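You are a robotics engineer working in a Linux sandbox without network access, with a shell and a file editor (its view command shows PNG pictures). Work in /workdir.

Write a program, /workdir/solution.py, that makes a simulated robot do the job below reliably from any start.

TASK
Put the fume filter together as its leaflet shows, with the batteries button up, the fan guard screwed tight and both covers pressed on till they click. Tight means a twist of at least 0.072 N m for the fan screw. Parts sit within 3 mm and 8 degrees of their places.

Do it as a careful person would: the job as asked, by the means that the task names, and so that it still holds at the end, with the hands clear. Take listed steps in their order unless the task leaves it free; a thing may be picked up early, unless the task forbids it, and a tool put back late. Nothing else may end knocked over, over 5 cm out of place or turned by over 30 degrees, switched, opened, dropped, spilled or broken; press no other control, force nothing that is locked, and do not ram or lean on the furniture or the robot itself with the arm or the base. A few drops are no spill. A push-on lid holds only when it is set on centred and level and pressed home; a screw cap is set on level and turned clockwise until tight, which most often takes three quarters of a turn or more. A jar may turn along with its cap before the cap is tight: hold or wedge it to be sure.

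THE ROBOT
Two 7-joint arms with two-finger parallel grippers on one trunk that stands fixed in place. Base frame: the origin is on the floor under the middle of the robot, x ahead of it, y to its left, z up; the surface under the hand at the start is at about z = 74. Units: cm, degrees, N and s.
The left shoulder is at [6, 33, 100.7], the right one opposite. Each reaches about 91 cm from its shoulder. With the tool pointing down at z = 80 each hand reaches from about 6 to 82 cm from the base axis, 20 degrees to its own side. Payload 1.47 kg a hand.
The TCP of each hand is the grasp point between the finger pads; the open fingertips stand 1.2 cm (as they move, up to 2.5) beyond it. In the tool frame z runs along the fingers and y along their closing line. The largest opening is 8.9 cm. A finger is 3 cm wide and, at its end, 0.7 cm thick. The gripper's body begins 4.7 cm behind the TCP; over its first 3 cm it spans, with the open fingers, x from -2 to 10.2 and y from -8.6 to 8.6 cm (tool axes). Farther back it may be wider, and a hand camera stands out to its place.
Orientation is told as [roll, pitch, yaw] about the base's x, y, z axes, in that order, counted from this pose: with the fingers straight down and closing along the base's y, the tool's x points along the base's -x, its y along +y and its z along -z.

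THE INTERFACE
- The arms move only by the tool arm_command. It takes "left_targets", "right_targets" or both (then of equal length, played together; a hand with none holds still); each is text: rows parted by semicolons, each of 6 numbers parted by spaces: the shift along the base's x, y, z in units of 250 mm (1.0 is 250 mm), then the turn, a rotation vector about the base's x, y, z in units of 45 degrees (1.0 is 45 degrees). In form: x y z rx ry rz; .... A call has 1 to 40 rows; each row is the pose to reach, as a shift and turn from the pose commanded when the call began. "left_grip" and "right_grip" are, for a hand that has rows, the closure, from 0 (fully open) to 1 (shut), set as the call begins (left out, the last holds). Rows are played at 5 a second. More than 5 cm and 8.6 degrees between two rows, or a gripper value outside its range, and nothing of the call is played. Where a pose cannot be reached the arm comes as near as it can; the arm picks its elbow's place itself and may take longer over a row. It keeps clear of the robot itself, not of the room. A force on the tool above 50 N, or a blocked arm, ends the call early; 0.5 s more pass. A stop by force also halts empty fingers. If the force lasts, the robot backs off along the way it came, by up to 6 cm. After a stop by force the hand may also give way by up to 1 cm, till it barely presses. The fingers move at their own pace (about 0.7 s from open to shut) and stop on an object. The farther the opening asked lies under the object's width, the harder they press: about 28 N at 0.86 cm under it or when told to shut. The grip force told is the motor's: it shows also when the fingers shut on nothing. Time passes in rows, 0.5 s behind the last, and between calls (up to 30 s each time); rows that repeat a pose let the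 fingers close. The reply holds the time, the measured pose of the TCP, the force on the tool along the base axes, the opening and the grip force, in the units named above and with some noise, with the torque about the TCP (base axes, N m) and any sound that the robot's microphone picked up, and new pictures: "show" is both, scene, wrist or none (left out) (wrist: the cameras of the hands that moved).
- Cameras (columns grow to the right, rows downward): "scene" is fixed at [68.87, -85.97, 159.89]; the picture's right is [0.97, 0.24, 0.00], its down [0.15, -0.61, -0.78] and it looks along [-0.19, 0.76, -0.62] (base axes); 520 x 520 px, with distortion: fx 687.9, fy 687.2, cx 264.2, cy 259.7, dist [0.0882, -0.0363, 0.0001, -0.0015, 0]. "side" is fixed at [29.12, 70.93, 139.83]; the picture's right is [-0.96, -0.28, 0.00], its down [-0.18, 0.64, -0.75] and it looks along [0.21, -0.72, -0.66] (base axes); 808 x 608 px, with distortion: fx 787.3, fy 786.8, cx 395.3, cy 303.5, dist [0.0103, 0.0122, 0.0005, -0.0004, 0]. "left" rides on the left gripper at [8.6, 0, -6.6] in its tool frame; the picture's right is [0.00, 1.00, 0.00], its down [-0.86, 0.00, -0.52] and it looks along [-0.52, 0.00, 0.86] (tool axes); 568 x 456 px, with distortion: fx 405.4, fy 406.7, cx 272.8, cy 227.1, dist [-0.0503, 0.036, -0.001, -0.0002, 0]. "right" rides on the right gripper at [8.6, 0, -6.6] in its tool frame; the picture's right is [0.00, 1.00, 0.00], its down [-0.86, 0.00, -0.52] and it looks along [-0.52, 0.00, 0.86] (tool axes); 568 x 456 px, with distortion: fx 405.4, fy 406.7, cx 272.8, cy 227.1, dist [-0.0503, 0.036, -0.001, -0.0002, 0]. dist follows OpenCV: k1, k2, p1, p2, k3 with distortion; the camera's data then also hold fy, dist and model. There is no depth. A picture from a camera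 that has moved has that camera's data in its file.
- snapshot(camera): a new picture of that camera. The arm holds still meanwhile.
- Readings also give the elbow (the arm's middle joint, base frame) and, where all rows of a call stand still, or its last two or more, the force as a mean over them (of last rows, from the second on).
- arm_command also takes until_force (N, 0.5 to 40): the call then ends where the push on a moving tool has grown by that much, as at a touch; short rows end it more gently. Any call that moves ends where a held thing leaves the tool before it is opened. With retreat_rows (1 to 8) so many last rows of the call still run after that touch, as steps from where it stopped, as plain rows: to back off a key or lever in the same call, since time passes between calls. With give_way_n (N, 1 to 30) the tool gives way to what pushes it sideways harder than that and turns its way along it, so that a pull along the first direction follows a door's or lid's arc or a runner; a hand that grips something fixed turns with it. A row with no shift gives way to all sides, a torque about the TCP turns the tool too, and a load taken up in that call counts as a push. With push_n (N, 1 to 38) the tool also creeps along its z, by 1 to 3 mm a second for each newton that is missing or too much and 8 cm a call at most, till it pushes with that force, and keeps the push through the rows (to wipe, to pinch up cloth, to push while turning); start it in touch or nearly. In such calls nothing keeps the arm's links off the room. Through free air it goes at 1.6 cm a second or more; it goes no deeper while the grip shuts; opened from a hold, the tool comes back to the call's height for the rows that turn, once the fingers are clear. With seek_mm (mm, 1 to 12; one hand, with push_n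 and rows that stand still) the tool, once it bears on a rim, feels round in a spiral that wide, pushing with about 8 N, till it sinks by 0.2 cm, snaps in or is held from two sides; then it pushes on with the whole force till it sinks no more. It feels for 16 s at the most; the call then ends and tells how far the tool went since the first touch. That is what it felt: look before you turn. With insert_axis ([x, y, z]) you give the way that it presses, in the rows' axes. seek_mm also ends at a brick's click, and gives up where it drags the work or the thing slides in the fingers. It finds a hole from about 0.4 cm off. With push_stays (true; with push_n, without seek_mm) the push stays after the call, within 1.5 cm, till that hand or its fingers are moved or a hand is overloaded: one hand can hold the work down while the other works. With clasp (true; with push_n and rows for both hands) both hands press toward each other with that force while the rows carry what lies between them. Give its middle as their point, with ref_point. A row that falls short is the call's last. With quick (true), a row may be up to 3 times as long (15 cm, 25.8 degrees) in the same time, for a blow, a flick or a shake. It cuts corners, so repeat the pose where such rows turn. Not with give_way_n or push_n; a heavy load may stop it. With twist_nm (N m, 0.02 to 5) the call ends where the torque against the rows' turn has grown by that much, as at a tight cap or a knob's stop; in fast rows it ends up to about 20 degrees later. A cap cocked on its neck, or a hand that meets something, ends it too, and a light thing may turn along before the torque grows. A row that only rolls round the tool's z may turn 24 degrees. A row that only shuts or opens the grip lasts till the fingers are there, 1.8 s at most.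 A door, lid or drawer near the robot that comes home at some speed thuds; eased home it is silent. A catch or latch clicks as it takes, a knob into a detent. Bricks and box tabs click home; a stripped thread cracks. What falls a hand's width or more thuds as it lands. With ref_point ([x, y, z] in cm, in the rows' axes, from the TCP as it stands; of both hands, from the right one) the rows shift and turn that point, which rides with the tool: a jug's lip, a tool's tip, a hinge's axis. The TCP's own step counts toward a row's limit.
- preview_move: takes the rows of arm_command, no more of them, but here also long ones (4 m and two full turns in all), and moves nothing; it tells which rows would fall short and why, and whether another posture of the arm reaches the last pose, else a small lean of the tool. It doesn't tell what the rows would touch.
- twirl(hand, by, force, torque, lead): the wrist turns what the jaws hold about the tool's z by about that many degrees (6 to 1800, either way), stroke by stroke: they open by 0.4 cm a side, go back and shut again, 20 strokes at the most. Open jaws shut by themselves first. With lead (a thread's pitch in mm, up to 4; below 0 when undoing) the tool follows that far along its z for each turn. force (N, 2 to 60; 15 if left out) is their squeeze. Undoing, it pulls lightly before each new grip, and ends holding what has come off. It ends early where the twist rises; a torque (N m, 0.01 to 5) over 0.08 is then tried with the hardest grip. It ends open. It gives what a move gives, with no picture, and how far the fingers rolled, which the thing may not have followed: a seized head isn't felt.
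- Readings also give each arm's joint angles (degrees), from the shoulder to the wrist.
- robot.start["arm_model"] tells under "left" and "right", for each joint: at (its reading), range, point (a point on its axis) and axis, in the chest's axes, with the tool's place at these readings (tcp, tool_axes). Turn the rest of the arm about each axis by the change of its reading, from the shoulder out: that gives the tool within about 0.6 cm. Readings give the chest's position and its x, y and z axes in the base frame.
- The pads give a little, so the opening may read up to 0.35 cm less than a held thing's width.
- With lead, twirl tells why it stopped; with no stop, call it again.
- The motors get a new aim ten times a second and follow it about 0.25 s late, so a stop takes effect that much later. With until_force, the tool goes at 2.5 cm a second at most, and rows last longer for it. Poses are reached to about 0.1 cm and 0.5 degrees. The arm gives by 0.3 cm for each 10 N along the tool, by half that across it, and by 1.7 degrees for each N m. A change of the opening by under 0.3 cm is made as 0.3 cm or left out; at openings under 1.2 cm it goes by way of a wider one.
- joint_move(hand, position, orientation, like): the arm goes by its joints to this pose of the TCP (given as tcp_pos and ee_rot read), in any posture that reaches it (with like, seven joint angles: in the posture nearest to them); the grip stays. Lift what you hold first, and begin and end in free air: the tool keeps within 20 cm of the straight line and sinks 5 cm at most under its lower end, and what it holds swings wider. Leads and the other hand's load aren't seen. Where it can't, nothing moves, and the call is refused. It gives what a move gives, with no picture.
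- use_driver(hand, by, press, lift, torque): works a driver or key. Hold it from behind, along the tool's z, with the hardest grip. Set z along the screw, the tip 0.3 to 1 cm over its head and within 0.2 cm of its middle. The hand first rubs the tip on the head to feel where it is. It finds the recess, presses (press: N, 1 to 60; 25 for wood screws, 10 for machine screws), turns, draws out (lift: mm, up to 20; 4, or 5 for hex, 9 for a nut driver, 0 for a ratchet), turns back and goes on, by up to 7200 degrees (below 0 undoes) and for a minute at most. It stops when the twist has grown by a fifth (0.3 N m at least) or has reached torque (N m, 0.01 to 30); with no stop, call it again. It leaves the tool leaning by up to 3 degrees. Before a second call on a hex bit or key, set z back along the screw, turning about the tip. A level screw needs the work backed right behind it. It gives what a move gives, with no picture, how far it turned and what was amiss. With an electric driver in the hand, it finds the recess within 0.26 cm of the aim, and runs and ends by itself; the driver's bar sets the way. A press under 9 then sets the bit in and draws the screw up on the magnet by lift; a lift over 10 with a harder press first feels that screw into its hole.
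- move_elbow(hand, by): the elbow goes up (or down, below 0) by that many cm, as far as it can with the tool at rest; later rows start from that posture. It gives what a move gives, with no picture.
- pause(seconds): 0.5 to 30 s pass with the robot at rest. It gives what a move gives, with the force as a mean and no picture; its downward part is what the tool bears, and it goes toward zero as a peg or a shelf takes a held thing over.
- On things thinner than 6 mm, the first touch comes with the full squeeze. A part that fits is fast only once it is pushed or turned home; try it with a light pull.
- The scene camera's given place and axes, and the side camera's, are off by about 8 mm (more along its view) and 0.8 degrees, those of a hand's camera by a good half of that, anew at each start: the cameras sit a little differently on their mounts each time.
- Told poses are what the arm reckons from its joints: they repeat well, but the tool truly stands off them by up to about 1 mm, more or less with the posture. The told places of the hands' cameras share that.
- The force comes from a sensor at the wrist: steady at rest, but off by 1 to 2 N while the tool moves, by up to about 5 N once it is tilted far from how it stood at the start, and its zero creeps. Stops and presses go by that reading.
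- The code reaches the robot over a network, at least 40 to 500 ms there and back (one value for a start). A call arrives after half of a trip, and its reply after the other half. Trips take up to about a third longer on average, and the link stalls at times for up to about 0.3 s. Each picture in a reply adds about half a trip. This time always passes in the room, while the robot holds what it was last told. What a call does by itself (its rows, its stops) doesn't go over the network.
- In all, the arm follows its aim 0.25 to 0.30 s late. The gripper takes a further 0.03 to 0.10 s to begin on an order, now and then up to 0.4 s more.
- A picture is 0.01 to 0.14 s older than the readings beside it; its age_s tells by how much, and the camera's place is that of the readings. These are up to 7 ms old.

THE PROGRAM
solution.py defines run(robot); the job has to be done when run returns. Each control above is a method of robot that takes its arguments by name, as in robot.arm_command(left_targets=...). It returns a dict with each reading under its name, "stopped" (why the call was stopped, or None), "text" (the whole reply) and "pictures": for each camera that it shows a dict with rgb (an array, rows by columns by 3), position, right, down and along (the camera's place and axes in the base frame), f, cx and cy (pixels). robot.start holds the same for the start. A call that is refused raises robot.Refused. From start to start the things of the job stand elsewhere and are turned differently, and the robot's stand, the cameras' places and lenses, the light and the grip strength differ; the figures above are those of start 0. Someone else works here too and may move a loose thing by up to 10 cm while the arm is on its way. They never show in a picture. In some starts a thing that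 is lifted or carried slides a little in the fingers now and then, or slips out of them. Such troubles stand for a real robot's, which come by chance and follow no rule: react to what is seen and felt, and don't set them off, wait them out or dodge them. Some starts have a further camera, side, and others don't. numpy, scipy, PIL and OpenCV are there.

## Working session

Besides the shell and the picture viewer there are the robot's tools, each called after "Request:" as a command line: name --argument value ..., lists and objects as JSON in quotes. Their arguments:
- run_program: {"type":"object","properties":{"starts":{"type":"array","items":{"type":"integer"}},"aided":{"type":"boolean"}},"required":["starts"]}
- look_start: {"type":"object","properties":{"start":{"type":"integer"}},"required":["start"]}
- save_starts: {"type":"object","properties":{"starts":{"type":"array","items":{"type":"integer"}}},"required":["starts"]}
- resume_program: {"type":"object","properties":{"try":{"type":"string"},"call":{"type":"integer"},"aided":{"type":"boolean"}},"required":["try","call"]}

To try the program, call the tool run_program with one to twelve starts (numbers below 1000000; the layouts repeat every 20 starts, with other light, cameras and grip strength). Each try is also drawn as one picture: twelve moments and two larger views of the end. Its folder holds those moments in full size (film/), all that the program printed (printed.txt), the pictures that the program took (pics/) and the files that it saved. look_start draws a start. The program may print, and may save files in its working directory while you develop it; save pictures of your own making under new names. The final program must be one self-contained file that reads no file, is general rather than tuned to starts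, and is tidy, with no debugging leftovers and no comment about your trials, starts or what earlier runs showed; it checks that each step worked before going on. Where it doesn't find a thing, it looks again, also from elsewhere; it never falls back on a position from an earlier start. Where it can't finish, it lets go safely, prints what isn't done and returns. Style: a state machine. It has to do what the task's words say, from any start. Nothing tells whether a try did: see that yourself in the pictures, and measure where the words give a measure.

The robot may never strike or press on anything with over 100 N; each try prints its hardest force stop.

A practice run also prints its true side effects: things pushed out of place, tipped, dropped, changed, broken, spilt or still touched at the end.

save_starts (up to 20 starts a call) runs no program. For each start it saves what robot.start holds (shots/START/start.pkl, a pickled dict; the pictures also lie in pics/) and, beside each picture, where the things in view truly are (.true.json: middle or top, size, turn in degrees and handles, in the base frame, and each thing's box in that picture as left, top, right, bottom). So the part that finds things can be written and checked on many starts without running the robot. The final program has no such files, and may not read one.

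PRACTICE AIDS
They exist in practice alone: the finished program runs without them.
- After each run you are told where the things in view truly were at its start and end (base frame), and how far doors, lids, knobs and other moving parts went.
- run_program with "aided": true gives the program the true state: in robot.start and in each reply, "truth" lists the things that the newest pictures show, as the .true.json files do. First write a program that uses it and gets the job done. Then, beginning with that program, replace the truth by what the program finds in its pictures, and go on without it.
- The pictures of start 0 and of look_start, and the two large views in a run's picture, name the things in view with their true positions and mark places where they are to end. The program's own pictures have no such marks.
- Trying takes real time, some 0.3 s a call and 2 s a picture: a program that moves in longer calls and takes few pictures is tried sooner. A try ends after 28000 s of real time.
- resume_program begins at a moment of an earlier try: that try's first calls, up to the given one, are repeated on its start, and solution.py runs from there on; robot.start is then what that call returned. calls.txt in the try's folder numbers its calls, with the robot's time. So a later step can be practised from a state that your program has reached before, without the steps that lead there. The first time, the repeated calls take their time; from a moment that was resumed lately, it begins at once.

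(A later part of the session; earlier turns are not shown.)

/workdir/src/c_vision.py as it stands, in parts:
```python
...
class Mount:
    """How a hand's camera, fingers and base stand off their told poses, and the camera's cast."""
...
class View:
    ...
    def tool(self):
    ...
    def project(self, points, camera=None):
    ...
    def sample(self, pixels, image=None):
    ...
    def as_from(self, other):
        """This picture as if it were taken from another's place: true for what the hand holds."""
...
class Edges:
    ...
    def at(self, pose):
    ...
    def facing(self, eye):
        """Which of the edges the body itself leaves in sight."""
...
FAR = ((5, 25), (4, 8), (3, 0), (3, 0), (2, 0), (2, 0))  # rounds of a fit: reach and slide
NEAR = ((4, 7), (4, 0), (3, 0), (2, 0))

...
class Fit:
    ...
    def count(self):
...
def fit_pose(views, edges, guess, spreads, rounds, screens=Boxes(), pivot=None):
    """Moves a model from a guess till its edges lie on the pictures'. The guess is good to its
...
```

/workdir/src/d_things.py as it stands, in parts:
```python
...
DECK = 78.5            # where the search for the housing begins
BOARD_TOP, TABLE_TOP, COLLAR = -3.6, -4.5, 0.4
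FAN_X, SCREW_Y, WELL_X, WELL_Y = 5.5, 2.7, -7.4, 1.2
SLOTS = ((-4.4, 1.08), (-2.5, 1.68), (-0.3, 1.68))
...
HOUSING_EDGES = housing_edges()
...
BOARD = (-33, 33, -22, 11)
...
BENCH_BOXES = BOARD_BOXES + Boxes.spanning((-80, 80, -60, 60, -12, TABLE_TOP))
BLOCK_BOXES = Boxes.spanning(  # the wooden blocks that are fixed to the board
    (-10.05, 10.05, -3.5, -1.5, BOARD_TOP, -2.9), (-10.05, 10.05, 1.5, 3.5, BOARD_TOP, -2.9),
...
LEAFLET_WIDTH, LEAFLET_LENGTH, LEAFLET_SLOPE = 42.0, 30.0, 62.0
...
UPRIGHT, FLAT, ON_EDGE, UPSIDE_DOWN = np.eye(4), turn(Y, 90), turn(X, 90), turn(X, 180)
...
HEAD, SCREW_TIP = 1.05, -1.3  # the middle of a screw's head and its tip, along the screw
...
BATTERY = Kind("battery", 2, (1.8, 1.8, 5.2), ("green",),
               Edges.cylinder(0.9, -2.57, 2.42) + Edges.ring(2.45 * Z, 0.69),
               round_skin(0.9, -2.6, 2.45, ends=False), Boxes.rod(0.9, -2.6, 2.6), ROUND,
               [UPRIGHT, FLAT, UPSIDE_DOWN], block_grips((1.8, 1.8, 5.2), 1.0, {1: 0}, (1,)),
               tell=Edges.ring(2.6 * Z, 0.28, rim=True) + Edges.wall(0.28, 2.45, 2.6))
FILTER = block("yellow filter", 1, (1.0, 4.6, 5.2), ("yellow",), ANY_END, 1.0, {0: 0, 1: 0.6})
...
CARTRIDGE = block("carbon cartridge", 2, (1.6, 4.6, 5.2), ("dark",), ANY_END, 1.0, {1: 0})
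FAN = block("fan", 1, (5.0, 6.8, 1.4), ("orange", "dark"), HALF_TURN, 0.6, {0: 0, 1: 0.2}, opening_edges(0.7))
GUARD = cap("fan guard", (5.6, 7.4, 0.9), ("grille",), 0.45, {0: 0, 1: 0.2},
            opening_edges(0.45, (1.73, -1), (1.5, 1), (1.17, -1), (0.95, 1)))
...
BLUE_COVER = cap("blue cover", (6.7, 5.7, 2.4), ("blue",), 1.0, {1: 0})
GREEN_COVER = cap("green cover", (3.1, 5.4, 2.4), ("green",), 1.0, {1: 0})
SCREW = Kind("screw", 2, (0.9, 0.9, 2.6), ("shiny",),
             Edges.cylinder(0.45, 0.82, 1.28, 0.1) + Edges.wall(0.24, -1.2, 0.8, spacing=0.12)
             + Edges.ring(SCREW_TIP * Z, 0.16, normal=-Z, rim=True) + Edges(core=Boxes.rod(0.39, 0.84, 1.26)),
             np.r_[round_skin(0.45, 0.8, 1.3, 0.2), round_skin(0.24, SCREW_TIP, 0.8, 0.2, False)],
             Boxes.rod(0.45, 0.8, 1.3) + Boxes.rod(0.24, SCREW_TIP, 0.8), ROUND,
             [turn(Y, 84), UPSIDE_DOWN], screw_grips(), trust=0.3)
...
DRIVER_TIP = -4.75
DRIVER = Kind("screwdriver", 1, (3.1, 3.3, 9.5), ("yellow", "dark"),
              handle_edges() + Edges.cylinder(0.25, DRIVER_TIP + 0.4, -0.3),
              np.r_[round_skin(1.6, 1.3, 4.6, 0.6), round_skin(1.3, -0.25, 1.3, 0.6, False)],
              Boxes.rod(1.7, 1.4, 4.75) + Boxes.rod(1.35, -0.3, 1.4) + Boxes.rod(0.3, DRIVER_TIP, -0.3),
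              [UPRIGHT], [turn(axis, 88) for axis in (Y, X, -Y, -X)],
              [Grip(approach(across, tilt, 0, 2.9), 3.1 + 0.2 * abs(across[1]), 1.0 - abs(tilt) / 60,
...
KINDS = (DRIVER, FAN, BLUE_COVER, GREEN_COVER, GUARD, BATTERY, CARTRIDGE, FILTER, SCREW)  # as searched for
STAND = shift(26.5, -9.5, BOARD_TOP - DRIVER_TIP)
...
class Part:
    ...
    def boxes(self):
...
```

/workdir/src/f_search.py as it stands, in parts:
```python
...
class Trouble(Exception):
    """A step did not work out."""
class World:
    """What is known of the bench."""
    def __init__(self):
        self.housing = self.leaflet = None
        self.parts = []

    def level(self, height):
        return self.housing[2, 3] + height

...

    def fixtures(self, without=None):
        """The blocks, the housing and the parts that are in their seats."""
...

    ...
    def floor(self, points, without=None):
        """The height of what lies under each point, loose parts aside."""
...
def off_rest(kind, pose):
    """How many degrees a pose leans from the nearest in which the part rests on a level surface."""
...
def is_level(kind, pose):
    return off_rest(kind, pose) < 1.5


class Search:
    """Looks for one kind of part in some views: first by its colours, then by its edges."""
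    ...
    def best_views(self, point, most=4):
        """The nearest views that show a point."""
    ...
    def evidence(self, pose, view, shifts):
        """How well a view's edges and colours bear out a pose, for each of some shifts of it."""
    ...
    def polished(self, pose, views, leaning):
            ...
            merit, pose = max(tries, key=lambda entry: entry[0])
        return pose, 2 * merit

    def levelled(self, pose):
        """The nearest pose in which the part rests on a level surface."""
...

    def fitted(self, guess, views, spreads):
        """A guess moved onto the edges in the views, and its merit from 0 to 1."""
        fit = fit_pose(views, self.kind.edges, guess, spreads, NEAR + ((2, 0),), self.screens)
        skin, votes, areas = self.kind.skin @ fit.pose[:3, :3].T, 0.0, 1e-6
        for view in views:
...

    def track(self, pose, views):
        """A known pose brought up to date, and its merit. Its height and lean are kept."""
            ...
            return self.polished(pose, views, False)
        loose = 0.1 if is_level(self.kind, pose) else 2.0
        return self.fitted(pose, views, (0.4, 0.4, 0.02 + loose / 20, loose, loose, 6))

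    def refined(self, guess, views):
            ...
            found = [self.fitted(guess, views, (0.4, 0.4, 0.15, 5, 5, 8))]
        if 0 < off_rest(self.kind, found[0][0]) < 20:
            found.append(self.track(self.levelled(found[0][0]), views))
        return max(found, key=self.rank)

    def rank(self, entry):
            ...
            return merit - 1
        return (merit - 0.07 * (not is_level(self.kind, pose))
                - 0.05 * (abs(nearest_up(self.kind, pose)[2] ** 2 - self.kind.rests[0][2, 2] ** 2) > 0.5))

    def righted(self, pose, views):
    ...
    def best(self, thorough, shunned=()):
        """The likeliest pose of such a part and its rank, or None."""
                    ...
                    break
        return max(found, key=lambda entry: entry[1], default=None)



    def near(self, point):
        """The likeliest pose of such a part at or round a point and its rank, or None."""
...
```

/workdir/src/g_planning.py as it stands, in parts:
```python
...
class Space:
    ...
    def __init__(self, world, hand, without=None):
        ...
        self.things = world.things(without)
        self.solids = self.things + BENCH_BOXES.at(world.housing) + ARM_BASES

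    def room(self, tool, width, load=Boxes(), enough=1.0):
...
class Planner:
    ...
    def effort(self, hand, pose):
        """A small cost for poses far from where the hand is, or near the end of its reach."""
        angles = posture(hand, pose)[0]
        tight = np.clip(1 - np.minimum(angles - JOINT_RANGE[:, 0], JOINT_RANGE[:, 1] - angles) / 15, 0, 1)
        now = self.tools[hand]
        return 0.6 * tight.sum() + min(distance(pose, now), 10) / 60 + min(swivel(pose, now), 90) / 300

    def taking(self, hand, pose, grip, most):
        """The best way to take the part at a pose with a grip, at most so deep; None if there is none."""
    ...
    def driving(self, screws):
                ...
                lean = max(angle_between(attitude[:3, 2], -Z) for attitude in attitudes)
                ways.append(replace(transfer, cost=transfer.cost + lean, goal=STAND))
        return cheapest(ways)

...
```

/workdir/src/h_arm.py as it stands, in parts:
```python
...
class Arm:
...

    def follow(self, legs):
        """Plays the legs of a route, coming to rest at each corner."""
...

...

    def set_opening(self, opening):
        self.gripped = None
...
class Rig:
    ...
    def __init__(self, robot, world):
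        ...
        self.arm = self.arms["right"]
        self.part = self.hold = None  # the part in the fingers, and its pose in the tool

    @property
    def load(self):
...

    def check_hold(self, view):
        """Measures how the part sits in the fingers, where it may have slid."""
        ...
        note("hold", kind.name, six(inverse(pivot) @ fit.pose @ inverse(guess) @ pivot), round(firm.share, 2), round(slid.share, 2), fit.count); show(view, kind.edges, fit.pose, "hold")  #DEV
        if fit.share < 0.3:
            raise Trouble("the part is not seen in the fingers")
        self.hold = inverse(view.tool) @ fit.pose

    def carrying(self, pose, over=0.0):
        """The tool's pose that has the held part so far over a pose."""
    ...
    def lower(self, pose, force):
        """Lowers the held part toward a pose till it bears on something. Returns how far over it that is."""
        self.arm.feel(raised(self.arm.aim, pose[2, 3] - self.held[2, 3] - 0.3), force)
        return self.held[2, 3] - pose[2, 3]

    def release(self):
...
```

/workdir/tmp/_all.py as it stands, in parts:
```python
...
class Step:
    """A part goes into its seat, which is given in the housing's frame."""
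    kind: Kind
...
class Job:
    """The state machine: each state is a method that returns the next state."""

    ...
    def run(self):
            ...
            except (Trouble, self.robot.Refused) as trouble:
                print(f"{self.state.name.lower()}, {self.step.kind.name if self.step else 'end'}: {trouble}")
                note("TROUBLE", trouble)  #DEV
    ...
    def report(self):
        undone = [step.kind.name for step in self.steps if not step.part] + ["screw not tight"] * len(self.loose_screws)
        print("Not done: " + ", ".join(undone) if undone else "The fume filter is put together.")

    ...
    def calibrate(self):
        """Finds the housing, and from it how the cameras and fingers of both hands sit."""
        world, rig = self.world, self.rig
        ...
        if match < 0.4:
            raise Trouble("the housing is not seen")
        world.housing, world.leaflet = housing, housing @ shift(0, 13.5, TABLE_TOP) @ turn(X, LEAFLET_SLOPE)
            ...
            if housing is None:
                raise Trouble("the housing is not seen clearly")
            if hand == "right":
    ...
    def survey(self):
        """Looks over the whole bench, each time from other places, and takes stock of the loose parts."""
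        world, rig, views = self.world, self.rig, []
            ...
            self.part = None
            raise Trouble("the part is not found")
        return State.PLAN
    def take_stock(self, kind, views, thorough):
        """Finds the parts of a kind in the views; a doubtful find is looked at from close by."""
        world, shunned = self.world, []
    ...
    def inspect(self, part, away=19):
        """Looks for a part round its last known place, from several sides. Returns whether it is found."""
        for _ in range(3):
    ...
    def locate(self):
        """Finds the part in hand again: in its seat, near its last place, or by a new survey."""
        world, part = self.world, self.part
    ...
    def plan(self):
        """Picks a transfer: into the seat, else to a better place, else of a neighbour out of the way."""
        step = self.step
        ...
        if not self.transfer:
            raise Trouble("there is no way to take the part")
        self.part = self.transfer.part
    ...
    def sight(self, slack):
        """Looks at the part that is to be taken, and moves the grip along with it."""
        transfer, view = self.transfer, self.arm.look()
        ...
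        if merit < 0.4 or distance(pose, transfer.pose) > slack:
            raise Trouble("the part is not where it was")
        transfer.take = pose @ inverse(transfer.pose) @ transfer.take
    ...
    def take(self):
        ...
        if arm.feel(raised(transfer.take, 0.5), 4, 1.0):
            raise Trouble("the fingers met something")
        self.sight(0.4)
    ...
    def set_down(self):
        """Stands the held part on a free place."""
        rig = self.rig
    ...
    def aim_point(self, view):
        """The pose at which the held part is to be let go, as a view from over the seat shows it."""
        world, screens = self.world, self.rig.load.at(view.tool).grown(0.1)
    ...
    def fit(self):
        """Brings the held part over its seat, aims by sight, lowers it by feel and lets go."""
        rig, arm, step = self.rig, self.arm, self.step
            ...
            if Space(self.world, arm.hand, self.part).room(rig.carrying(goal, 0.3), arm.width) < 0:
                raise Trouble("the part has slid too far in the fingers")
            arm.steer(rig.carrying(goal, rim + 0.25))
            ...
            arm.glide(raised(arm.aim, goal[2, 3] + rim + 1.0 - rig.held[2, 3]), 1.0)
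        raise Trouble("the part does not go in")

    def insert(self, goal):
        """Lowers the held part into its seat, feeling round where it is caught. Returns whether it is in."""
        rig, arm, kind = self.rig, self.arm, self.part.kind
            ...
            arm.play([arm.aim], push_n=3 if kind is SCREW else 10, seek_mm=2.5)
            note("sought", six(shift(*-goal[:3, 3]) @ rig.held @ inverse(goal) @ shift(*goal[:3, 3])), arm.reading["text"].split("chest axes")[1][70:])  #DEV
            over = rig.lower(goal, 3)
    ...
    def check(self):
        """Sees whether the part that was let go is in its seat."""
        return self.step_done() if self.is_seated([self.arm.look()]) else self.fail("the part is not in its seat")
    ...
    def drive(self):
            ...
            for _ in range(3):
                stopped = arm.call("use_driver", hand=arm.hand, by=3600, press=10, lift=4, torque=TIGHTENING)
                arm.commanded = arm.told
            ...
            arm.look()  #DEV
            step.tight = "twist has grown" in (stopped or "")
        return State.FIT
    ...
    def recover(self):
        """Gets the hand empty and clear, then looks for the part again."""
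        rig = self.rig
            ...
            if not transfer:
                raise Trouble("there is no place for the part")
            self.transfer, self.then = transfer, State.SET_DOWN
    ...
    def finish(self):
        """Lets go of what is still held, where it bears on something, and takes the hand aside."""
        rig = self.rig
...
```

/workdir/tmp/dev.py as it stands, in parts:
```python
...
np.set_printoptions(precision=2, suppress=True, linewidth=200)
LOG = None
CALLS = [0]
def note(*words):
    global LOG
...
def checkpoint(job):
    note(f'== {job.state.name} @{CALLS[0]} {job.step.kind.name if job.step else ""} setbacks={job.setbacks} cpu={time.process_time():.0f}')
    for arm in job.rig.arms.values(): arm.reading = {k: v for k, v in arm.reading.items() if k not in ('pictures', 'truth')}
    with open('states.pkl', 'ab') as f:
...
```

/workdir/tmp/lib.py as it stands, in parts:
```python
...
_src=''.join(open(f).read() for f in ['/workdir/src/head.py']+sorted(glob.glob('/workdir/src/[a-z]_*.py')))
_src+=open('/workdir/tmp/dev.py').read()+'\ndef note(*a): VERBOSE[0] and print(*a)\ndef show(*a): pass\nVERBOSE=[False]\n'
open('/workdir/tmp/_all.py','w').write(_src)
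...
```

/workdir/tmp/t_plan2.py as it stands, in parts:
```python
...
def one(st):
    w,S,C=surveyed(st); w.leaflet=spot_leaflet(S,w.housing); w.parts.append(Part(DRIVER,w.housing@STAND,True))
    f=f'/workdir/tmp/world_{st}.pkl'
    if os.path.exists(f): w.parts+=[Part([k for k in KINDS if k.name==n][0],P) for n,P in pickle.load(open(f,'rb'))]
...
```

```bash
cd /workdir && cat > tmp/ed.py <<'E'
def sub(f,a,b,n=1):
    p='/workdir/src/'+f; s=open(p).read(); assert s.count(a)>=1,(f,a); open(p,'w').write(s.replace(a,b,n))
def between(f,a,z,b):
    """replace from the start of a up to (not including) z"""
    p='/workdir/src/'+f; s=open(p).read(); i=s.index(a); j=s.index(z,i+1) if z else len(s); open(p,'w').write(s[:i]+b+s[j:])
E
python3 - <<'E'
import sys; sys.path.insert(0,'/workdir/tmp')
from ed import *
sub('d_things.py','''BLOCK_BOXES = Boxes''','''UNSEEN_BOXES = Boxes.spanning(  # whatever else may lie beyond the board's ends
    (-80, BOARD[0] - 4, -30, 20, TABLE_TOP, -0.3), (BOARD[1] + 4, 80, -30, 20, TABLE_TOP, -0.3))
BLOCK_BOXES = Boxes''')
f='f_search.py'
sub(f,'''        self.parts = []

''','''        self.parts = []
        self.mishaps = []  # the tool's poses at which taking a part has failed

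''')
between(f,'    def follow(self','    def fixtures','''    def follow(self, views, without, screens, rounds=NEAR):
        """The board may slide: moves the housing, and the parts with it, to where the views show it."""
        screens = sum((part.boxes.grown(0.1) for part in self.parts if part is not without), screens)
        loose = 0.15 if rounds is NEAR else 1.0
        fit = fit_pose(views, HOUSING_EDGES, self.housing, (loose, loose, 1e-3, 1e-3, 1e-3, 1.7 * loose),
                       rounds, screens)
        note("housing", six(inverse(self.housing) @ fit.pose), round(fit.share, 2), fit.count); show(views[-1], HOUSING_EDGES, fit.pose, "housing")  #DEV
        if fit.share > 0.5 and fit.count > 50:
            for part in self.parts:
                part.pose = fit.pose @ inverse(self.housing) @ part.pose
            self.housing = fit.pose

    def stands_plainly(self, part):
        """Whether a part stands upright on the board, with its middle well within the edge."""
        pose = inverse(self.housing) @ part.pose
        return (pose[2, 2] > 0.999 and abs(pose[2, 3] - part.kind.size[2] / 2 - BOARD_TOP) < 0.2
                and (pose[:2, 3] - 1 > BOARD[::2]).all() and (pose[:2, 3] + 1 < BOARD[1::2]).all())

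''')
sub(f,'return off_rest(kind, pose) < 1.5','return off_rest(kind, pose) < 3')
sub(f,'''        return pose, 2 * merit
''','''        ends = np.outer((-2.7, 2.7), unit(pose[:3, 2] * (1, 1, 0) + 1e-9))
        beyond = sum(self.evidence(pose, view, ends) for view in views) / len(views)
        return pose, 2 * (merit - max(0.0, beyond.max()))  # a rib or a line of print runs on past its ends
''')
sub(f,'''    def fitted(self, guess, views, spreads):
        """A guess moved onto the edges in the views, and its merit from 0 to 1."""
        fit = fit_pose(views, self.kind.edges, guess, spreads, NEAR + ((2, 0),), self.screens)
''','''    def fitted(self, guess, views, spreads, pivot=None):
        """A guess moved onto the edges in the views, and its merit from 0 to 1."""
        fit = fit_pose(views, self.kind.edges, guess, spreads, NEAR, self.screens, pivot)
''')
sub(f,'''        loose = 0.1 if is_level(self.kind, pose) else 2.0
        return self.fitted(pose, views, (0.4, 0.4, 0.02 + loose / 20, loose, loose, 6))
''','''        lean = 0.03 if is_level(self.kind, pose) and self.kind is not DRIVER else 2.0
        yaw = 0.01 if self.kind.is_round and abs(pose[2, 2]) > 0.99 else 6.0
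        return self.fitted(pose, views, (0.4, 0.4, 0.01 + lean / 20, lean, lean, yaw))
''')
sub(f,'''        if 0 < off_rest(self.kind, found[0][0]) < 20:
            found.append(self.track(self.levelled(found[0][0]), views))
        return max(found, key=self.rank)
''','''        if off_rest(self.kind, found[0][0]) < 20:
            found = found[is_level(self.kind, found[0][0]):] + [self.track(self.levelled(found[0][0]), views)]
        return max(found, key=self.rank)
''')
sub(f,'''        return (merit - 0.07 * (not''','''        merit -= 0.1 * sum(distance(pose, mishap) < 5 for mishap in self.world.mishaps)
        return (merit - 0.07 * (not''')
between(f,'''        return max(found, key=lambda entry: entry[1], default=None)



''',None,'''        return likeliest(found)

    def near(self, point):
        """The likeliest pose of such a part at or round a point and its rank, or None."""
        found = self.around(point, self.views[0].eye)
        return found if found and found[1] > 0.6 else likeliest((found, self.best(True)))

    def in_stand(self):
        """The likeliest pose of the driver in its stand, where it may lean a little, and its merit."""
        tip = self.world.housing @ STAND @ shift(z=DRIVER_TIP)
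        views = self.best_views(place(tip, -2 * DRIVER_TIP * Z))
        leans = [UPRIGHT] + [turn(axis, 3) for axis in compass(4)]
        return likeliest(self.fitted(tip @ lean @ turn(Z, yaw) @ shift(z=-DRIVER_TIP), views,
                                     (0.05, 0.05, 0.03, 2, 2, 10), tip)
                         for lean in leans for yaw in range(-20, 160, 30))


def likeliest(entries):
    return max(filter(None, entries), key=lambda entry: entry[1], default=None)


def looks_empty(view, hole):
    """Whether a screw hole in the guard shows as a dark spot."""
    inside, around = (view.sample(view.project(hole + points)[None], view.soft)[0].mean(1)
                      for points in (np.r_[0.08 * compass(12), 0.2 * compass(12)], 0.55 * compass(24)))
    note("hole", round(np.percentile(inside, 85) / np.percentile(around, 60), 2))  #DEV
    return np.percentile(inside, 85) < 0.78 * np.percentile(around, 60)

''')
sub('c_vision.py','NEAR = ((4, 7), (4, 0), (3, 0), (2, 0))','NEAR = ((4, 7), (4, 0), (3, 0), (2, 0), (2, 0))')
f='g_planning.py'
sub(f,'''        self.solids = self.things + BENCH_BOXES.at(world.housing) + ARM_BASES
''','''        if not any(part.kind is DRIVER for part in world.parts):
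            self.things += DRIVER.boxes.at(world.housing @ STAND)
        self.solids = self.things + (BENCH_BOXES + UNSEEN_BOXES).at(world.housing) + ARM_BASES
''')
sub(f,'''        """A small cost for poses far from where the hand is, or near the end of its reach."""''','''        """A cost for poses far from where the hand is, near the end of its reach, or tried in vain."""''')
sub(f,'''        now = self.tools[hand]
        return 0.6 * tight.sum() + min(distance(pose, now), 10) / 60 + min(swivel(pose, now), 90) / 300
''','''        now = self.tools[hand]
        vain = sum(distance(pose, mishap) < 1.5 and swivel(pose, mishap) < 20 for mishap in self.world.mishaps)
        return 0.6 * tight.sum() + min(distance(pose, now), 10) / 60 + min(swivel(pose, now), 90) / 300 + vain
''')
sub(f,'''ways.append(replace(transfer, cost=transfer.cost + lean, goal=STAND))''','''back = frame(Z, (inverse(self.world.housing) @ transfer.pose)[:3, 1], STAND[:3, 3])
                ways.append(replace(transfer, cost=transfer.cost + lean, goal=back))''')
f='h_arm.py'
between(f,'    def check_hold','    def carrying','''    def check_hold(self, views):
        """Measures how the part sits in the fingers, where it may have slid. The views show it
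        before different grounds. A screw's lean cannot be told from them, so that is left as it is."""
        view, kind = views[-1], self.part.kind
        views, guess = [other.as_from(view) for other in views], view.tool @ self.hold
        pivot = placed_at(view.tool, guess[:3, 3])
        if kind is SCREW:
            fit = fit_pose(views, kind.edges, guess, (0.01, 0.01, 0.15, 0.1, 0.1, 0.1), NEAR[1:], pivot=guess)
            firm = slid = fit  #DEV
        else:
            firm = fit_pose(views, kind.edges, guess, (0.1, 0.03, 0.03, 0.2, 0.3, 0.2), NEAR[1:], pivot=pivot)
            slid = max((fit_pose(views, kind.edges, raised(pivot @ turn(Y, spin) @ inverse(pivot) @ guess, -sag),
                                 (0.3, 0.03, 0.3, 0.2, 5, 0.2), NEAR, pivot=pivot)
                        for sag in (0, 0.3, 0.7) for spin in (0, -8, 8)), key=lambda fit: fit.share)
            fit = slid if slid.share > firm.share + 0.15 else firm
        note("hold", kind.name, six(inverse(pivot) @ fit.pose @ inverse(guess) @ pivot), round(firm.share, 2), round(slid.share, 2), fit.count); show(view, kind.edges, fit.pose, "hold")  #DEV
        if fit.share < 0.3:
            raise Trouble("the part is not seen in the fingers")
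        self.hold = inverse(view.tool) @ fit.pose

    def come_down(self, tool):
        """Brings the held part down to a pose of the tool and checks its hold. Returns the last view."""
        self.travel(raised(tool, 2.5))
        views = [self.arm.look()]
        self.arm.glide(tool, 1.0, rest=1)
        views.append(self.arm.look())
        self.check_hold(views)
        return views[-1]

''')
E
cat > src/i_job.py <<'E'

# --------------------------------------------------------------------------- the job

@dataclass(eq=False)
class Step:
    """A part goes into its seat, which is given in the housing's frame."""
    kind: Kind
    seat: np.ndarray
    entry: float       # how far over its seat the part meets the rim
    fall: float = 0.0  # how far over its seat it is let go
    part: Part = None  # the part, once it is in the seat
    tight: bool = False


def leaflet_steps():
    return ([Step(BATTERY, shift(WELL_X, side * WELL_Y, -0.6), 3.6) for side in (1, -1)]
            + [Step(kind, shift(x, 0, -0.6), 3.6) for kind, (x, _) in zip((FILTER, CARTRIDGE, CARTRIDGE), SLOTS)]
            + [Step(FAN, shift(FAN_X, 0, 0.7), 0.4), Step(GUARD, shift(FAN_X, 0, 1.28), 0.57)]
            + [Step(SCREW, shift(FAN_X, side * SCREW_Y, 1.3), 1.73, 1.0) for side in (1, -1)]
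            + [Step(DRIVER, STAND, 3.0), Step(BLUE_COVER, shift(-2.1, 0, 1.2), 2.0),
               Step(GREEN_COVER, shift(WELL_X, 0, 1.2), 2.0)])


class State(enum.Enum):
    CALIBRATE = enum.auto()
    SURVEY = enum.auto()
    PLAN = enum.auto()
    TAKE = enum.auto()
    DRIVE = enum.auto()
    FIT = enum.auto()
    PRESS = enum.auto()
    CHECK = enum.auto()
    SET_DOWN = enum.auto()
    LOCATE = enum.auto()
    RECOVER = enum.auto()
    FINISH = enum.auto()
    END = enum.auto()


FIRST_LOOKS = ((55, -6, 32), (55, -6, 42), (55, -18, 36), (55, 8, 36), (44, 0, 36))
CALIBRATION_VIEWS = ((90, 31, 28), (0, 0, 20), (90, 0, 18), (90, 31, 19), (180, 15, 20), (270, 0, 18))
SURVEY_ATTITUDES = ((90, 31), (0, 5), (90, 0))
PECKS = 0.13 * np.array([(1, 0), (-1, 0), (0.3, 1), (-0.3, -1), (2, 0), (-2, 0), (-1, 1), (1, -1)])
COVERS = (BLUE_COVER, GREEN_COVER)
MOST_SETBACKS = 10  # for each step
TIGHTENING = 0.11   # N m
TIGHT_TIP = 2.0     # the height of the driver's tip in a screw that is all the way down


class Job:
    """The state machine: each state is a method that returns the next state."""

    def __init__(self, robot):
        self.robot, self.world = robot, World()
        self.rig = Rig(robot, self.world)
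        self.steps = leaflet_steps()
        self.state = State.CALIBRATE
        self.calibrated = False
        self.surveys = self.setbacks = 0
        self.part = self.transfer = self.then = None  # what is being moved, how, and to what end

    @property
    def arm(self):
        return self.rig.arm

    @property
    def step(self):
        return next((step for step in self.steps if not step.part), None)

    @property
    def loose_screws(self):
        return [step for step in self.steps if step.kind is SCREW and not step.tight]

    def planner(self, part):
        return Planner(self.world, part, {hand: arm.aim for hand, arm in self.rig.arms.items()})

    def run(self):
        while self.state is not State.END:
            checkpoint(self)  #DEV
            try:
                self.state = getattr(self, self.state.name.lower())()
            except (Trouble, self.robot.Refused) as trouble:
                print(f"{self.state.name.lower()}, {self.step.kind.name if self.step else 'end'}: {trouble}")
                note("TROUBLE", trouble)  #DEV
                self.setbacks += 1
                self.state = State.RECOVER
            if self.setbacks > MOST_SETBACKS and self.state is not State.END:
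                self.state = State.FINISH if self.setbacks <= MOST_SETBACKS + 3 else State.END
        self.report()

    def report(self):
        undone = [step.kind.name for step in self.steps if not step.part]
        undone += ["tightening a screw"] * len(self.loose_screws)
        print("Not done: " + ", ".join(undone) if undone else "The fume filter is put together.")

    # ----- finding things

    def calibrate(self):
        """Finds the housing, and from it how the cameras and fingers of both hands sit."""
        world, rig = self.world, self.rig
        for hand in reversed(HANDS):
            rig.arms[hand].set_opening(OPEN)
            rig.arms[hand].swing(parked(hand))
        rig.arm = rig.arms["right"]
        x, y, away = FIRST_LOOKS[self.setbacks % len(FIRST_LOOKS)]
        self.arm.swing(aimed_at(facing("right", 90, 31), np.array([x, y, DECK]), away))
        housing, match = spot_housing(self.arm.look())
        if match < 0.4:
            raise Trouble("the housing is not seen")
        world.housing, world.leaflet = housing, housing @ shift(0, 13.5, TABLE_TOP) @ turn(X, LEAFLET_SLOPE)
        for hand in HANDS:
            mount = rig.arms[hand].mount = Mount()
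            poses = [aimed_at(facing(hand, yaw, pitch), world.housing[:3, 3], away + self.setbacks)
                     for yaw, pitch, away in CALIBRATION_VIEWS]
            poses = [pose for pose in poses if Space(world, hand).room(pose, OPEN) > 0.3]
            housing = calibrate(rig.views_from(hand, poses), world.housing) if poses else None
            if housing is None:
                raise Trouble("the housing is not seen clearly")
            if hand == "right":
                world.housing = housing
            mount.base = world.housing @ inverse(housing)
        self.calibrated, self.setbacks = True, 0
        return State.SURVEY

    def survey(self):
        """Looks over the whole bench, each time from other places, and takes stock of the loose parts."""
        world, rig, views = self.world, self.rig, []
        yaw, pitch = SURVEY_ATTITUDES[self.surveys % len(SURVEY_ATTITUDES)]
        end = 30 + 3 * (self.surveys % 4)
        for hand in sorted(HANDS, key=lambda hand: hand != self.arm.hand):
            spots = [(-SIDE[hand] * x, y, BOARD_TOP) for y, xs in ((4, (2, 16, end)), (-13, (end, 16, 2)))
                     for x in xs]
            poses = [rig.outlook(hand, yaw, pitch, spot, 28) for spot in place(world.housing, spots)]
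            views += rig.views_from(hand, [pose for pose in poses if pose is not None])
        if self.surveys:
            world.follow(views, None, Boxes(), FAR)
        elif (foot := spot_leaflet(views, world.housing)) is not None:
            world.leaflet = foot
        self.surveys += 1
        world.parts = [part for part in world.parts if part.fitted]
        for kind in KINDS:
            self.take_stock(kind, views)
        if not world.loose(self.step.kind):
            self.part = None
            raise Trouble("the part is not found")
        return State.PLAN

    def take_stock(self, kind, views):
        """Finds the parts of a kind in the views; a doubtful find is looked at from close by."""
        world, shunned = self.world, []
        if kind is DRIVER and not any(part.kind is DRIVER for part in world.parts):
            pose, merit = Search(world, kind, views).in_stand()
            note("driver", six(inverse(world.housing) @ pose), merit)  #DEV
            if merit > 0.3:
                world.parts.append(Part(kind, pose))
        thorough = self.surveys > 1 and kind is self.step.kind
        while sum(part.kind is kind for part in world.parts) < kind.count and len(shunned) < 3:
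            found = Search(world, kind, views).best(thorough or bool(shunned), shunned)
            if not found or found[1] < 0.15:
                return
            note("found", kind.name, six(inverse(world.housing) @ found[0]), round(found[1], 2))  #DEV
            part = Part(kind, found[0])
            world.parts.append(part)
            if not (found[1] > 0.5 and world.stands_plainly(part) or self.inspect(part)):
                world.parts.remove(part)
                shunned.append(found[0])

    def inspect(self, part, away=19):
        """Looks for a part round its last known place, from several sides. Returns whether it is found."""
        for _ in range(3):
            point = part.pose[:3, 3]
            views = self.rig.views_of(point, away)
            search = Search(self.world, part.kind, views, part)
            found = views and search.near(point)
            note("inspect", part.kind.name, found and (six(inverse(self.world.housing) @ found[0]), round(found[1], 2)))  #DEV
            if not found or found[1] < (0.4 if away < 25 else 0.25):
                return False
            part.pose = search.righted(found[0], views)
            for view in views: show(view, part.kind.edges, part.pose, "inspect")  #DEV
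            if away < 25 and np.linalg.norm(part.pose[:3, 3] - point) < 5:
                return True
            away = 19
        return False

    def locate(self):
        """Finds the part in hand again: in its seat, near its last place, or by a new survey."""
        world, part = self.world, self.part
        seat = world.housing @ self.step.seat
        if part.kind is self.step.kind and distance(part.pose, seat) < 8:
            if self.is_seated(self.rig.views_of(place(seat, part.kind.size[2] / 2 * Z))):
                return State.PRESS if part.kind in COVERS and not self.step.tight else self.step_done()
        x, y, _ = part.pose[:3, 3]
        part.pose = placed_at(part.pose, (x, y, world.floor(part.pose[None, :3, 3], part)[0] + 1))
        return State.PLAN if self.inspect(part) or self.inspect(part, 32) else State.SURVEY

    def is_seated(self, views):
        """Whether the views show the part in the step's seat; if so, its pose is set to that."""
        if not views:
            return False
        kind, seat = self.part.kind, self.world.housing @ self.step.seat
        search = Search(self.world, kind, views, self.part)
        if kind is SCREW:
            seated = not any(looks_empty(view, self.screw_hole(seat)) for view in views)
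        elif kind is DRIVER:
            seat, merit = search.in_stand()
            seated = merit > 0.3
            note("seated?", six(inverse(self.world.housing) @ seat), round(merit, 2))  #DEV
        else:
            pose, merit = search.fitted(seat, views, (0.1, 0.1, 0.3, 1.5, 1.5, 1.5))
            seated = merit > 0.4 and distance(pose, seat) < 0.3 + 0.2 * (kind in COVERS) and swivel(pose, seat) < 5
            note("seated?", six(inverse(seat) @ pose), round(merit, 2)); show(views[0], kind.edges, pose, "seat")  #DEV
        if seated:
            self.part.pose = seat
        return seated

    def screw_hole(self, near, view=None):
        """The top of the guard's hole that is nearest to a pose, as a view shows it if one is given."""
        guard = next(part for part in self.world.parts if part.kind is GUARD)
        if view:
            fit = fit_pose([view], GUARD.edges, guard.pose, (0.15, 0.15, 0.03, 0.2, 0.2, 1), NEAR,
                           self.world.screens(guard) + self.rig.load.at(view.tool).grown(0.1))
            note("guard", six(inverse(guard.pose) @ fit.pose), round(fit.share, 2), fit.count); show(view, GUARD.edges, fit.pose, "guard")  #DEV
        pose = fit.pose if view and fit.share > 0.4 else guard.pose
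        holes = place(pose, [(0, side * SCREW_Y, GUARD.size[2] / 2) for side in (1, -1)])
        return min(holes, key=lambda hole: np.linalg.norm(hole - near[:3, 3]))

    # ----- moving a part

    def plan(self):
        """Picks a transfer: into the seat, else to a better place, else of a neighbour out of the way."""
        step = self.step
        if step is None:
            return State.FINISH
        planners = [self.planner(part) for part in self.world.loose(step.kind)]
        if not planners:
            return State.SURVEY
        self.part, goal = planners[0].part, raised(step.seat, step.fall)
        self.transfer, self.then = None, State.DRIVE
        if step.kind is DRIVER and self.loose_screws:
            self.transfer = planners[0].driving([screw.part.pose for screw in self.loose_screws])
        if not self.transfer:
            self.transfer, self.then = cheapest(planner.fitting(goal) for planner in planners), State.FIT
        if not self.transfer:
            near = [part for part in self.world.parts if not part.fitted and part.kind not in (step.kind, DRIVER)
                    and distance(part.pose, self.part.pose) < 14]
            planners += map(self.planner, sorted(near, key=lambda part: distance(part.pose, self.part.pose)))
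            stagings = (planner.staging(self.seat_of(planner.kind)) for planner in planners)
            self.transfer, self.then = next(filter(None, stagings), None), State.SET_DOWN
        if not self.transfer:
            raise Trouble("there is no way to take the part")
        self.part = self.transfer.part
        t = self.transfer; note("plan", self.part.kind.name, t.hand, self.then.name, "tilt", round(t.grip.tilt), "w", t.grip.width, round(t.opening, 1), "cost", round(t.cost, 2), six(inverse(self.world.housing) @ t.pose), six(t.goal))  #DEV
        return State.TAKE

    def seat_of(self, kind):
        return next(raised(step.seat, step.fall) for step in self.steps if step.kind is kind and not step.part)

    def sight(self, slack):
        """Looks at the part that is to be taken, and moves the grip along with it."""
        transfer, view = self.transfer, self.arm.look()
        pose, merit = Search(self.world, self.part.kind, [view], self.part).track(transfer.pose, [view])
        note("sight", six(shift(*-transfer.pose[:3, 3]) @ pose @ inverse(transfer.pose) @ shift(*transfer.pose[:3, 3])), round(merit, 2)); show(view, self.part.kind.edges, pose, "sight")  #DEV
        if merit < (0.3 if self.part.kind is DRIVER else 0.4) or distance(pose, transfer.pose) > slack:
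            raise Trouble("the part is not where it was")
        transfer.take = pose @ inverse(transfer.pose) @ transfer.take
        transfer.pose = self.part.pose = pose

    def take(self):
        """Goes to the part by sight, grips it and lifts it."""
        transfer, rig, planner = self.transfer, self.rig, self.planner(self.part)
        rig.use(transfer.hand)
        arm = self.arm
        arm.set_opening(transfer.opening)
        rig.travel(planner.hover(transfer.take, transfer.opening))
        self.sight(1.0)
        if planner.room_to_take(transfer.hand, transfer.take, transfer.grip.width, transfer.opening) < 0.08:
            self.setbacks += 0.5
            return State.PLAN
        self.world.mishaps.append(transfer.take)
        if arm.feel(raised(transfer.take, 0.5), 4, 1.0):
            raise Trouble("the fingers met something")
        self.sight(0.4)
        if self.part.kind is SCREW:  # it is so low that the fingertips have to touch what it lies on
            arm.steer(raised(transfer.take, 0.3), 2)
            if arm.feel(raised(arm.aim, -0.6), 2, 0.15):
                transfer.pose = raised(transfer.pose, arm.tool[2, 3] - transfer.take[2, 3])
        else:
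            arm.steer(transfer.take, 1, until_force=4)
        note("at take", six(inverse(transfer.take) @ arm.tool))  #DEV
        rig.grasp(transfer)
        self.world.mishaps.clear()
        arm.glide(raised(arm.aim, 4.0 if self.part.kind is DRIVER else 3.0), 1.5)
        return self.then

    def set_down(self):
        """Stands the held part on a free place."""
        rig = self.rig
        goal = self.world.housing @ self.transfer.goal
        rig.come_down(rig.carrying(goal, 1.5))
        self.arm.glide(rig.carrying(goal, 0.8), 1.0, until_force=3)
        rig.lower(goal, 2)
        rig.release()
        self.setbacks += 0.5
        rig.rise()
        return State.PLAN if self.inspect(self.part) else State.LOCATE

    def aim_point(self, view):
        """The pose at which the held part is to be let go, as a view from over the seat shows it."""
        world, step = self.world, self.step
        if step.kind is not DRIVER:
            world.follow([view], self.part, self.rig.load.at(view.tool).grown(0.1))
        goal = world.housing @ self.transfer.goal
        if step.kind is SCREW:
            goal = placed_at(goal, self.screw_hole(goal, view) + (step.fall - step.entry - SCREW_TIP) * Z)
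        return goal

    def fit(self):
        """Brings the held part over its seat, aims by sight, lowers it by feel and lets go."""
        rig, arm, step = self.rig, self.arm, self.step
        rim = step.entry - step.fall
        for _ in range(2):
            view = rig.come_down(rig.carrying(self.world.housing @ self.transfer.goal, rim + 1.0))
            if not rig.hold_seen:
                raise Trouble("the part is not seen in the fingers")
            goal = self.aim_point(view)
            if Space(self.world, arm.hand, self.part).room(rig.carrying(goal, 0.3), arm.width) < 0:
                raise Trouble("the part has slid too far in the fingers")
            arm.steer(rig.carrying(goal, rim + 0.25))
            note("aimed", six(shift(*-goal[:3, 3]) @ rig.held @ inverse(goal) @ shift(*goal[:3, 3])))  #DEV
            arm.sounds = ""
            if self.insert(goal, rim):
                step.tight = step.kind in COVERS and arm.press((12, 22))
                rig.release()
                return State.PRESS if step.kind in COVERS and not step.tight else State.CHECK
            arm.glide(raised(arm.aim, goal[2, 3] + rim + 1.0 - rig.held[2, 3]), 1.0)
        raise Trouble("the part does not go in")

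    def insert(self, goal, rim):
        """Lowers the held part into its seat, feeling round where it is caught. Returns whether it is in."""
        rig, arm, kind = self.rig, self.arm, self.part.kind
        enough = 0.6 if kind in COVERS else 0.25  # a cover stops short, on its catch
        ahead = frame(Z, np.cross(Z, arm.tool[:3, 2]) + 1e-9)[:3, :2]
        for peck in PECKS if kind is SCREW else ():  # dragged over the guard, it would turn in the fingers
            if rig.lower(goal, 2) < enough:
                return True
            arm.look()  #DEV
            arm.glide(raised(arm.aim, 0.5), 0.5)
            arm.steer(rig.carrying(shift(*ahead @ peck) @ goal, rim + 0.2), 2)
            note("peck", six(shift(*-goal[:3, 3]) @ rig.held @ inverse(goal) @ shift(*goal[:3, 3])))  #DEV
        if rig.lower(goal, 3) < enough:
            return True
        arm.look()  #DEV
        arm.play([arm.aim], push_n=3 if kind is SCREW else 8, seek_mm=2.5)
        note("sought", six(shift(*-goal[:3, 3]) @ rig.held @ inverse(goal) @ shift(*goal[:3, 3])), arm.reading["text"].split("chest axes")[1][70:])  #DEV
        return rig.lower(goal, 3) < enough

    def press(self):
        """Presses a cover that has not clicked yet, with the shut fingers on its middle."""
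        rig, arm = self.rig, self.arm
        top = place(self.world.housing @ self.step.seat, self.part.kind.size[2] / 2 * Z)
        pose = placed_at(facing(arm.hand, 90), top + fingertip(0) * Z)
        rig.rise()
        arm.set_opening(0)
        rig.travel(raised(pose, 3))
        arm.sounds = ""
        arm.feel(raised(pose, -0.5), 3)
        self.step.tight = arm.press((12, 25, 38)) or arm.tool[2, 3] - pose[2, 3] < 0.1
        arm.glide(raised(pose, 6), 2.0)
        arm.set_opening(OPEN)
        if not self.step.tight:
            raise Trouble("the cover does not click")
        return State.CHECK

    def check(self):
        """Sees whether the part that was let go is in its seat."""
        if not self.is_seated([self.arm.look()]):
            raise Trouble("the part is not seen in its seat")
        return self.step_done()

    def step_done(self):
        if self.part.kind is DRIVER and self.loose_screws:
            self.setbacks += 1
            for step in self.loose_screws:
                hole = self.screw_hole(step.part.pose)
                if any(looks_empty(view, hole) for view in self.rig.views_of(hole)):
                    self.world.parts.remove(step.part)
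                    step.part = None
        else:
            self.part.fitted, self.step.part, self.setbacks = True, self.part, 0
        self.part = self.transfer = None
        return State.PLAN

    # ----- screws

    def drive(self):
        """Tightens the screws with the driver in the hand; it then goes back into its stand."""
        for step in self.loose_screws:
            step.tight = self.tighten(step.part.pose)
        return State.FIT

    def tighten(self, screw):
        """Drives the screw at a pose. Returns whether it ends all the way down and tight."""
        rig, arm, world = self.rig, self.arm, self.world
        head = place(screw, -SCREW_TIP * Z)
        attitude = self.planner(self.part).driving_attitude(arm.hand, head, rig.hold)
        if attitude is None:
            return False

        def tip_at(point):
            return placed_at(attitude, point - attitude[:3, :3] @ place(rig.hold, DRIVER_TIP * Z))

        view = rig.come_down(tip_at(head + 2 * Z))
        if not rig.hold_seen or angle_between(rig.hold[:3, 2], -Z) > 3:
            return False
        world.follow([view], self.part, rig.load.at(view.tool).grown(0.1))
        arm.steer(tip_at(np.r_[self.screw_hole(screw, view)[:2], head[2] + 0.6]))
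        for _ in range(3):
            stopped = arm.call("use_driver", hand=arm.hand, by=3600, press=10, lift=4, torque=TIGHTENING)
            arm.commanded = arm.told
            note(arm.reading["text"].split("chest axes")[1][70:], "tip", place(inverse(self.world.housing) @ rig.held, DRIVER_TIP * Z))  #DEV
            if stopped:
                break
        down = place(rig.held, DRIVER_TIP * Z)[2] < world.level(TIGHT_TIP + 0.3)
        arm.glide(raised(arm.aim, 3.0), 1.0)
        return down and "twist has grown" in (stopped or "")

    # ----- setbacks and the end

    def recover(self):
        """Gets the hand empty and clear, then looks for the part again."""
        rig = self.rig
        if not self.calibrated:
            return State.CALIBRATE
        if rig.part and not self.arm.gripped:
            rig.part.pose, rig.part, rig.hold = rig.held, None, None
        rig.rise()
        if rig.part:
            self.transfer.take, self.transfer.pose = self.arm.tool, rig.held
            planner = self.planner(rig.part)
            transfer = next(filter(None, (planner.putting(self.transfer, goals)
                                          for goals in planner.placings(self.seat_of(rig.part.kind)))), None)
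            if not transfer:
                raise Trouble("there is no place for the part")
            self.transfer, self.then = transfer, State.SET_DOWN
            return State.SET_DOWN
        return State.LOCATE if self.part else State.PLAN

    def finish(self):
        """Lets go of what is still held, where it bears on something, and takes the hand aside."""
        rig = self.rig
        if rig.part and self.arm.gripped:
            self.arm.feel(raised(self.arm.aim, self.world.level(TABLE_TOP) - rig.held[2, 3]), 3, 1.0)
            rig.release()
        rig.part = None
        if self.calibrated:
            rig.rise()
            rig.travel(parked(self.arm.hand))
        return State.END


def run(robot):
    Job(robot).run()
E
python3 - <<'E'
import sys; sys.path.insert(0,'/workdir/tmp')
from ed import *
f='h_arm.py'
sub(f,'''        if fit.share < 0.3:
            raise Trouble("the part is not seen in the fingers")
        self.hold = inverse(view.tool) @ fit.pose
''','''        self.hold_seen = fit.share > 0.3
        if self.hold_seen:
            self.hold = inverse(view.tool) @ fit.pose
''')
sub(f,'''# the part in the fingers, and its pose in the tool
''','''# the part in the fingers, and its pose in the tool
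        self.hold_seen = False        # whether the last look bore that pose out
''')
sub(f,'''    def set_opening(self''','''    def press(self, pushes):
        """Presses along the tool, ever harder, till something is heard to snap. Returns whether it was."""
        for push in pushes:
            if "snap" not in self.sounds:
                self.play([self.aim] * 8, push_n=push)
        return "snap" in self.sounds

    def set_opening(self''')
sub(f,'''        self.arm.feel(raised(self.arm.aim, pose[2, 3] - self.held[2, 3] - 0.3), force)
''','''        self.arm.feel(raised(self.arm.aim, pose[2, 3] - self.held[2, 3] - 0.3), force)
        note("lowered", six(shift(*-pose[:3, 3]) @ self.held @ inverse(pose) @ shift(*pose[:3, 3])))  #DEV
''')
s=open('/workdir/tmp/dev.py').read()
s=s.replace("cpu={time.process_time():.0f}')\n    for arm","cpu={time.process_time():.0f} wall={time.time()-T0:.0f}')\n    for arm").replace("LOG = None\n","LOG = None\nT0 = time.time()\n",1)
open('/workdir/tmp/dev.py','w').write(s)
E
cat tmp/t_f6.py tmp/t_plan2.py
```

```text
from lib import *
import time
from multiprocessing import Pool
def one(st):
    w,S,C=surveyed(st); lines=[]
    t0=time.time(); w.leaflet=spot_leaflet(S,w.housing); lines.append(f'{st}')
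    w.parts.append(Part(DRIVER,w.housing@STAND,True)); T=truth(st)
    for k in KINDS[1:]:
        out=[]
        for n in range(k.count):
            e=Search(w,k,S).best(False)
            if not e: out.append('MISSING'); continue
            P,m=e
            t=min((t for t in T if KIND.get(t['kind']) is k),key=lambda t:np.linalg.norm(P[:3,3]-t['centre']))
            d=np.linalg.norm(P[:3,3]-t['centre']); tilt=angle_between(P[:3,2],Z)
            bad=d>.45 or (abs(tilt-t['tilt'])>6)
            out.append(f"{m:.2f}"+(f"(d{d:.1f},t{tilt:.0f}/{t.get('tilt')})" if bad else ''))
            if m>.25: w.parts.append(Part(k,P))
        lines.append(k.name.split()[-1][:4]+' '+' '.join(out))
    return '|'.join(lines)+f'|{time.time()-t0:.0f}s'
with Pool(2,maxtasksperchild=1) as p:
    for l in p.imap(one,list(map(int,sys.argv[1:])) or SURVEYED): print(l)
from lib import *
import time
from multiprocessing import Pool
SEATS=[(BATTERY,shift(WELL_X,-WELL_Y,-.6)),(BATTERY,shift(WELL_X,WELL_Y,-.6)),(FILTER,shift(-4.4,0,-.6)),(CARTRIDGE,shift(-2.5,0,-.6)),(CARTRIDGE,shift(-.3,0,-.6)),(FAN,shift(5.5,0,.7)),(GUARD,shift(5.5,0,1.28)),(SCREW,shift(5.5,-2.7,2.3)),(SCREW,shift(5.5,2.7,2.3)),(BLUE_COVER,shift(-2.1,0,1.2)),(GREEN_COVER,shift(-7.4,0,1.2))]
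def one(st):
    w,S,C=surveyed(st); w.leaflet=spot_leaflet(S,w.housing); w.parts.append(Part(DRIVER,w.housing@STAND,True))
    f=f'/workdir/tmp/world_{st}.pkl'
    if os.path.exists(f): w.parts+=[Part([k for k in KINDS if k.name==n][0],P) for n,P in pickle.load(open(f,'rb'))]
    else:
        for k in KINDS[1:]:
            for n in range(k.count):
                e=Search(w,k,S).best(False)
                if e and e[1]>.25:
                    P=e[0] if e[0][2,2]>-.3 or k is SCREW else e[0]@UPSIDE_DOWN
                    w.parts.append(Part(k,P))
        pickle.dump([(p.kind.name,p.pose) for p in w.parts[1:]],open(f,'wb'))
    tools={h:placed_at(facing(h,60),(28,SIDE[h]*50,105)) for h in HANDS}; out=[]; t0=time.time()
    for kind,seat in SEATS:
        parts=[p for p in w.parts if p.kind is kind and not p.fitted]
        if not parts: continue
        p=parts[0]; s=kind.name[:3]+':'; t1=time.time()
        for k in range(4):
            pl=Planner(w,p,tools); t=pl.fitting(seat); done=t is not None
            t=t or pl.staging(seat)
            if not t: s+='FAIL'; break
            sp=pl.spaces[t.hand]; put=w.housing@t.goal@inverse(t.hold)
            r1=sp.route(tools[t.hand],pl.hover(t.take,t.opening),t.opening); r2=sp.route(raised(t.take,3),raised(put,5),t.grip.width,kind.boxes.at(t.hold))
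            s+=t.hand[0].upper() if done else t.hand[0]+f'({angle_between(t.take[:3,2],-Z):.0f})'
            s+=('' if r1 else '!1')+('' if r2 else '!2')
            p.pose=put@t.hold; tools[t.hand]=raised(put,5)
            if done: break
        if time.time()-t1>4: s+=f'[{time.time()-t1:.0f}s]'
        p.fitted=True; p.pose=w.housing@seat
        if kind is SCREW: p.pose=raised(p.pose,-1)
        out.append(s)
    return f"{st} {' '.join(out)} {time.time()-t0:.0f}"
with Pool(2,maxtasksperchild=1) as p:
    for l in p.imap(one,list(map(int,sys.argv[1:])) or SURVEYED): print(l,flush=True)
```

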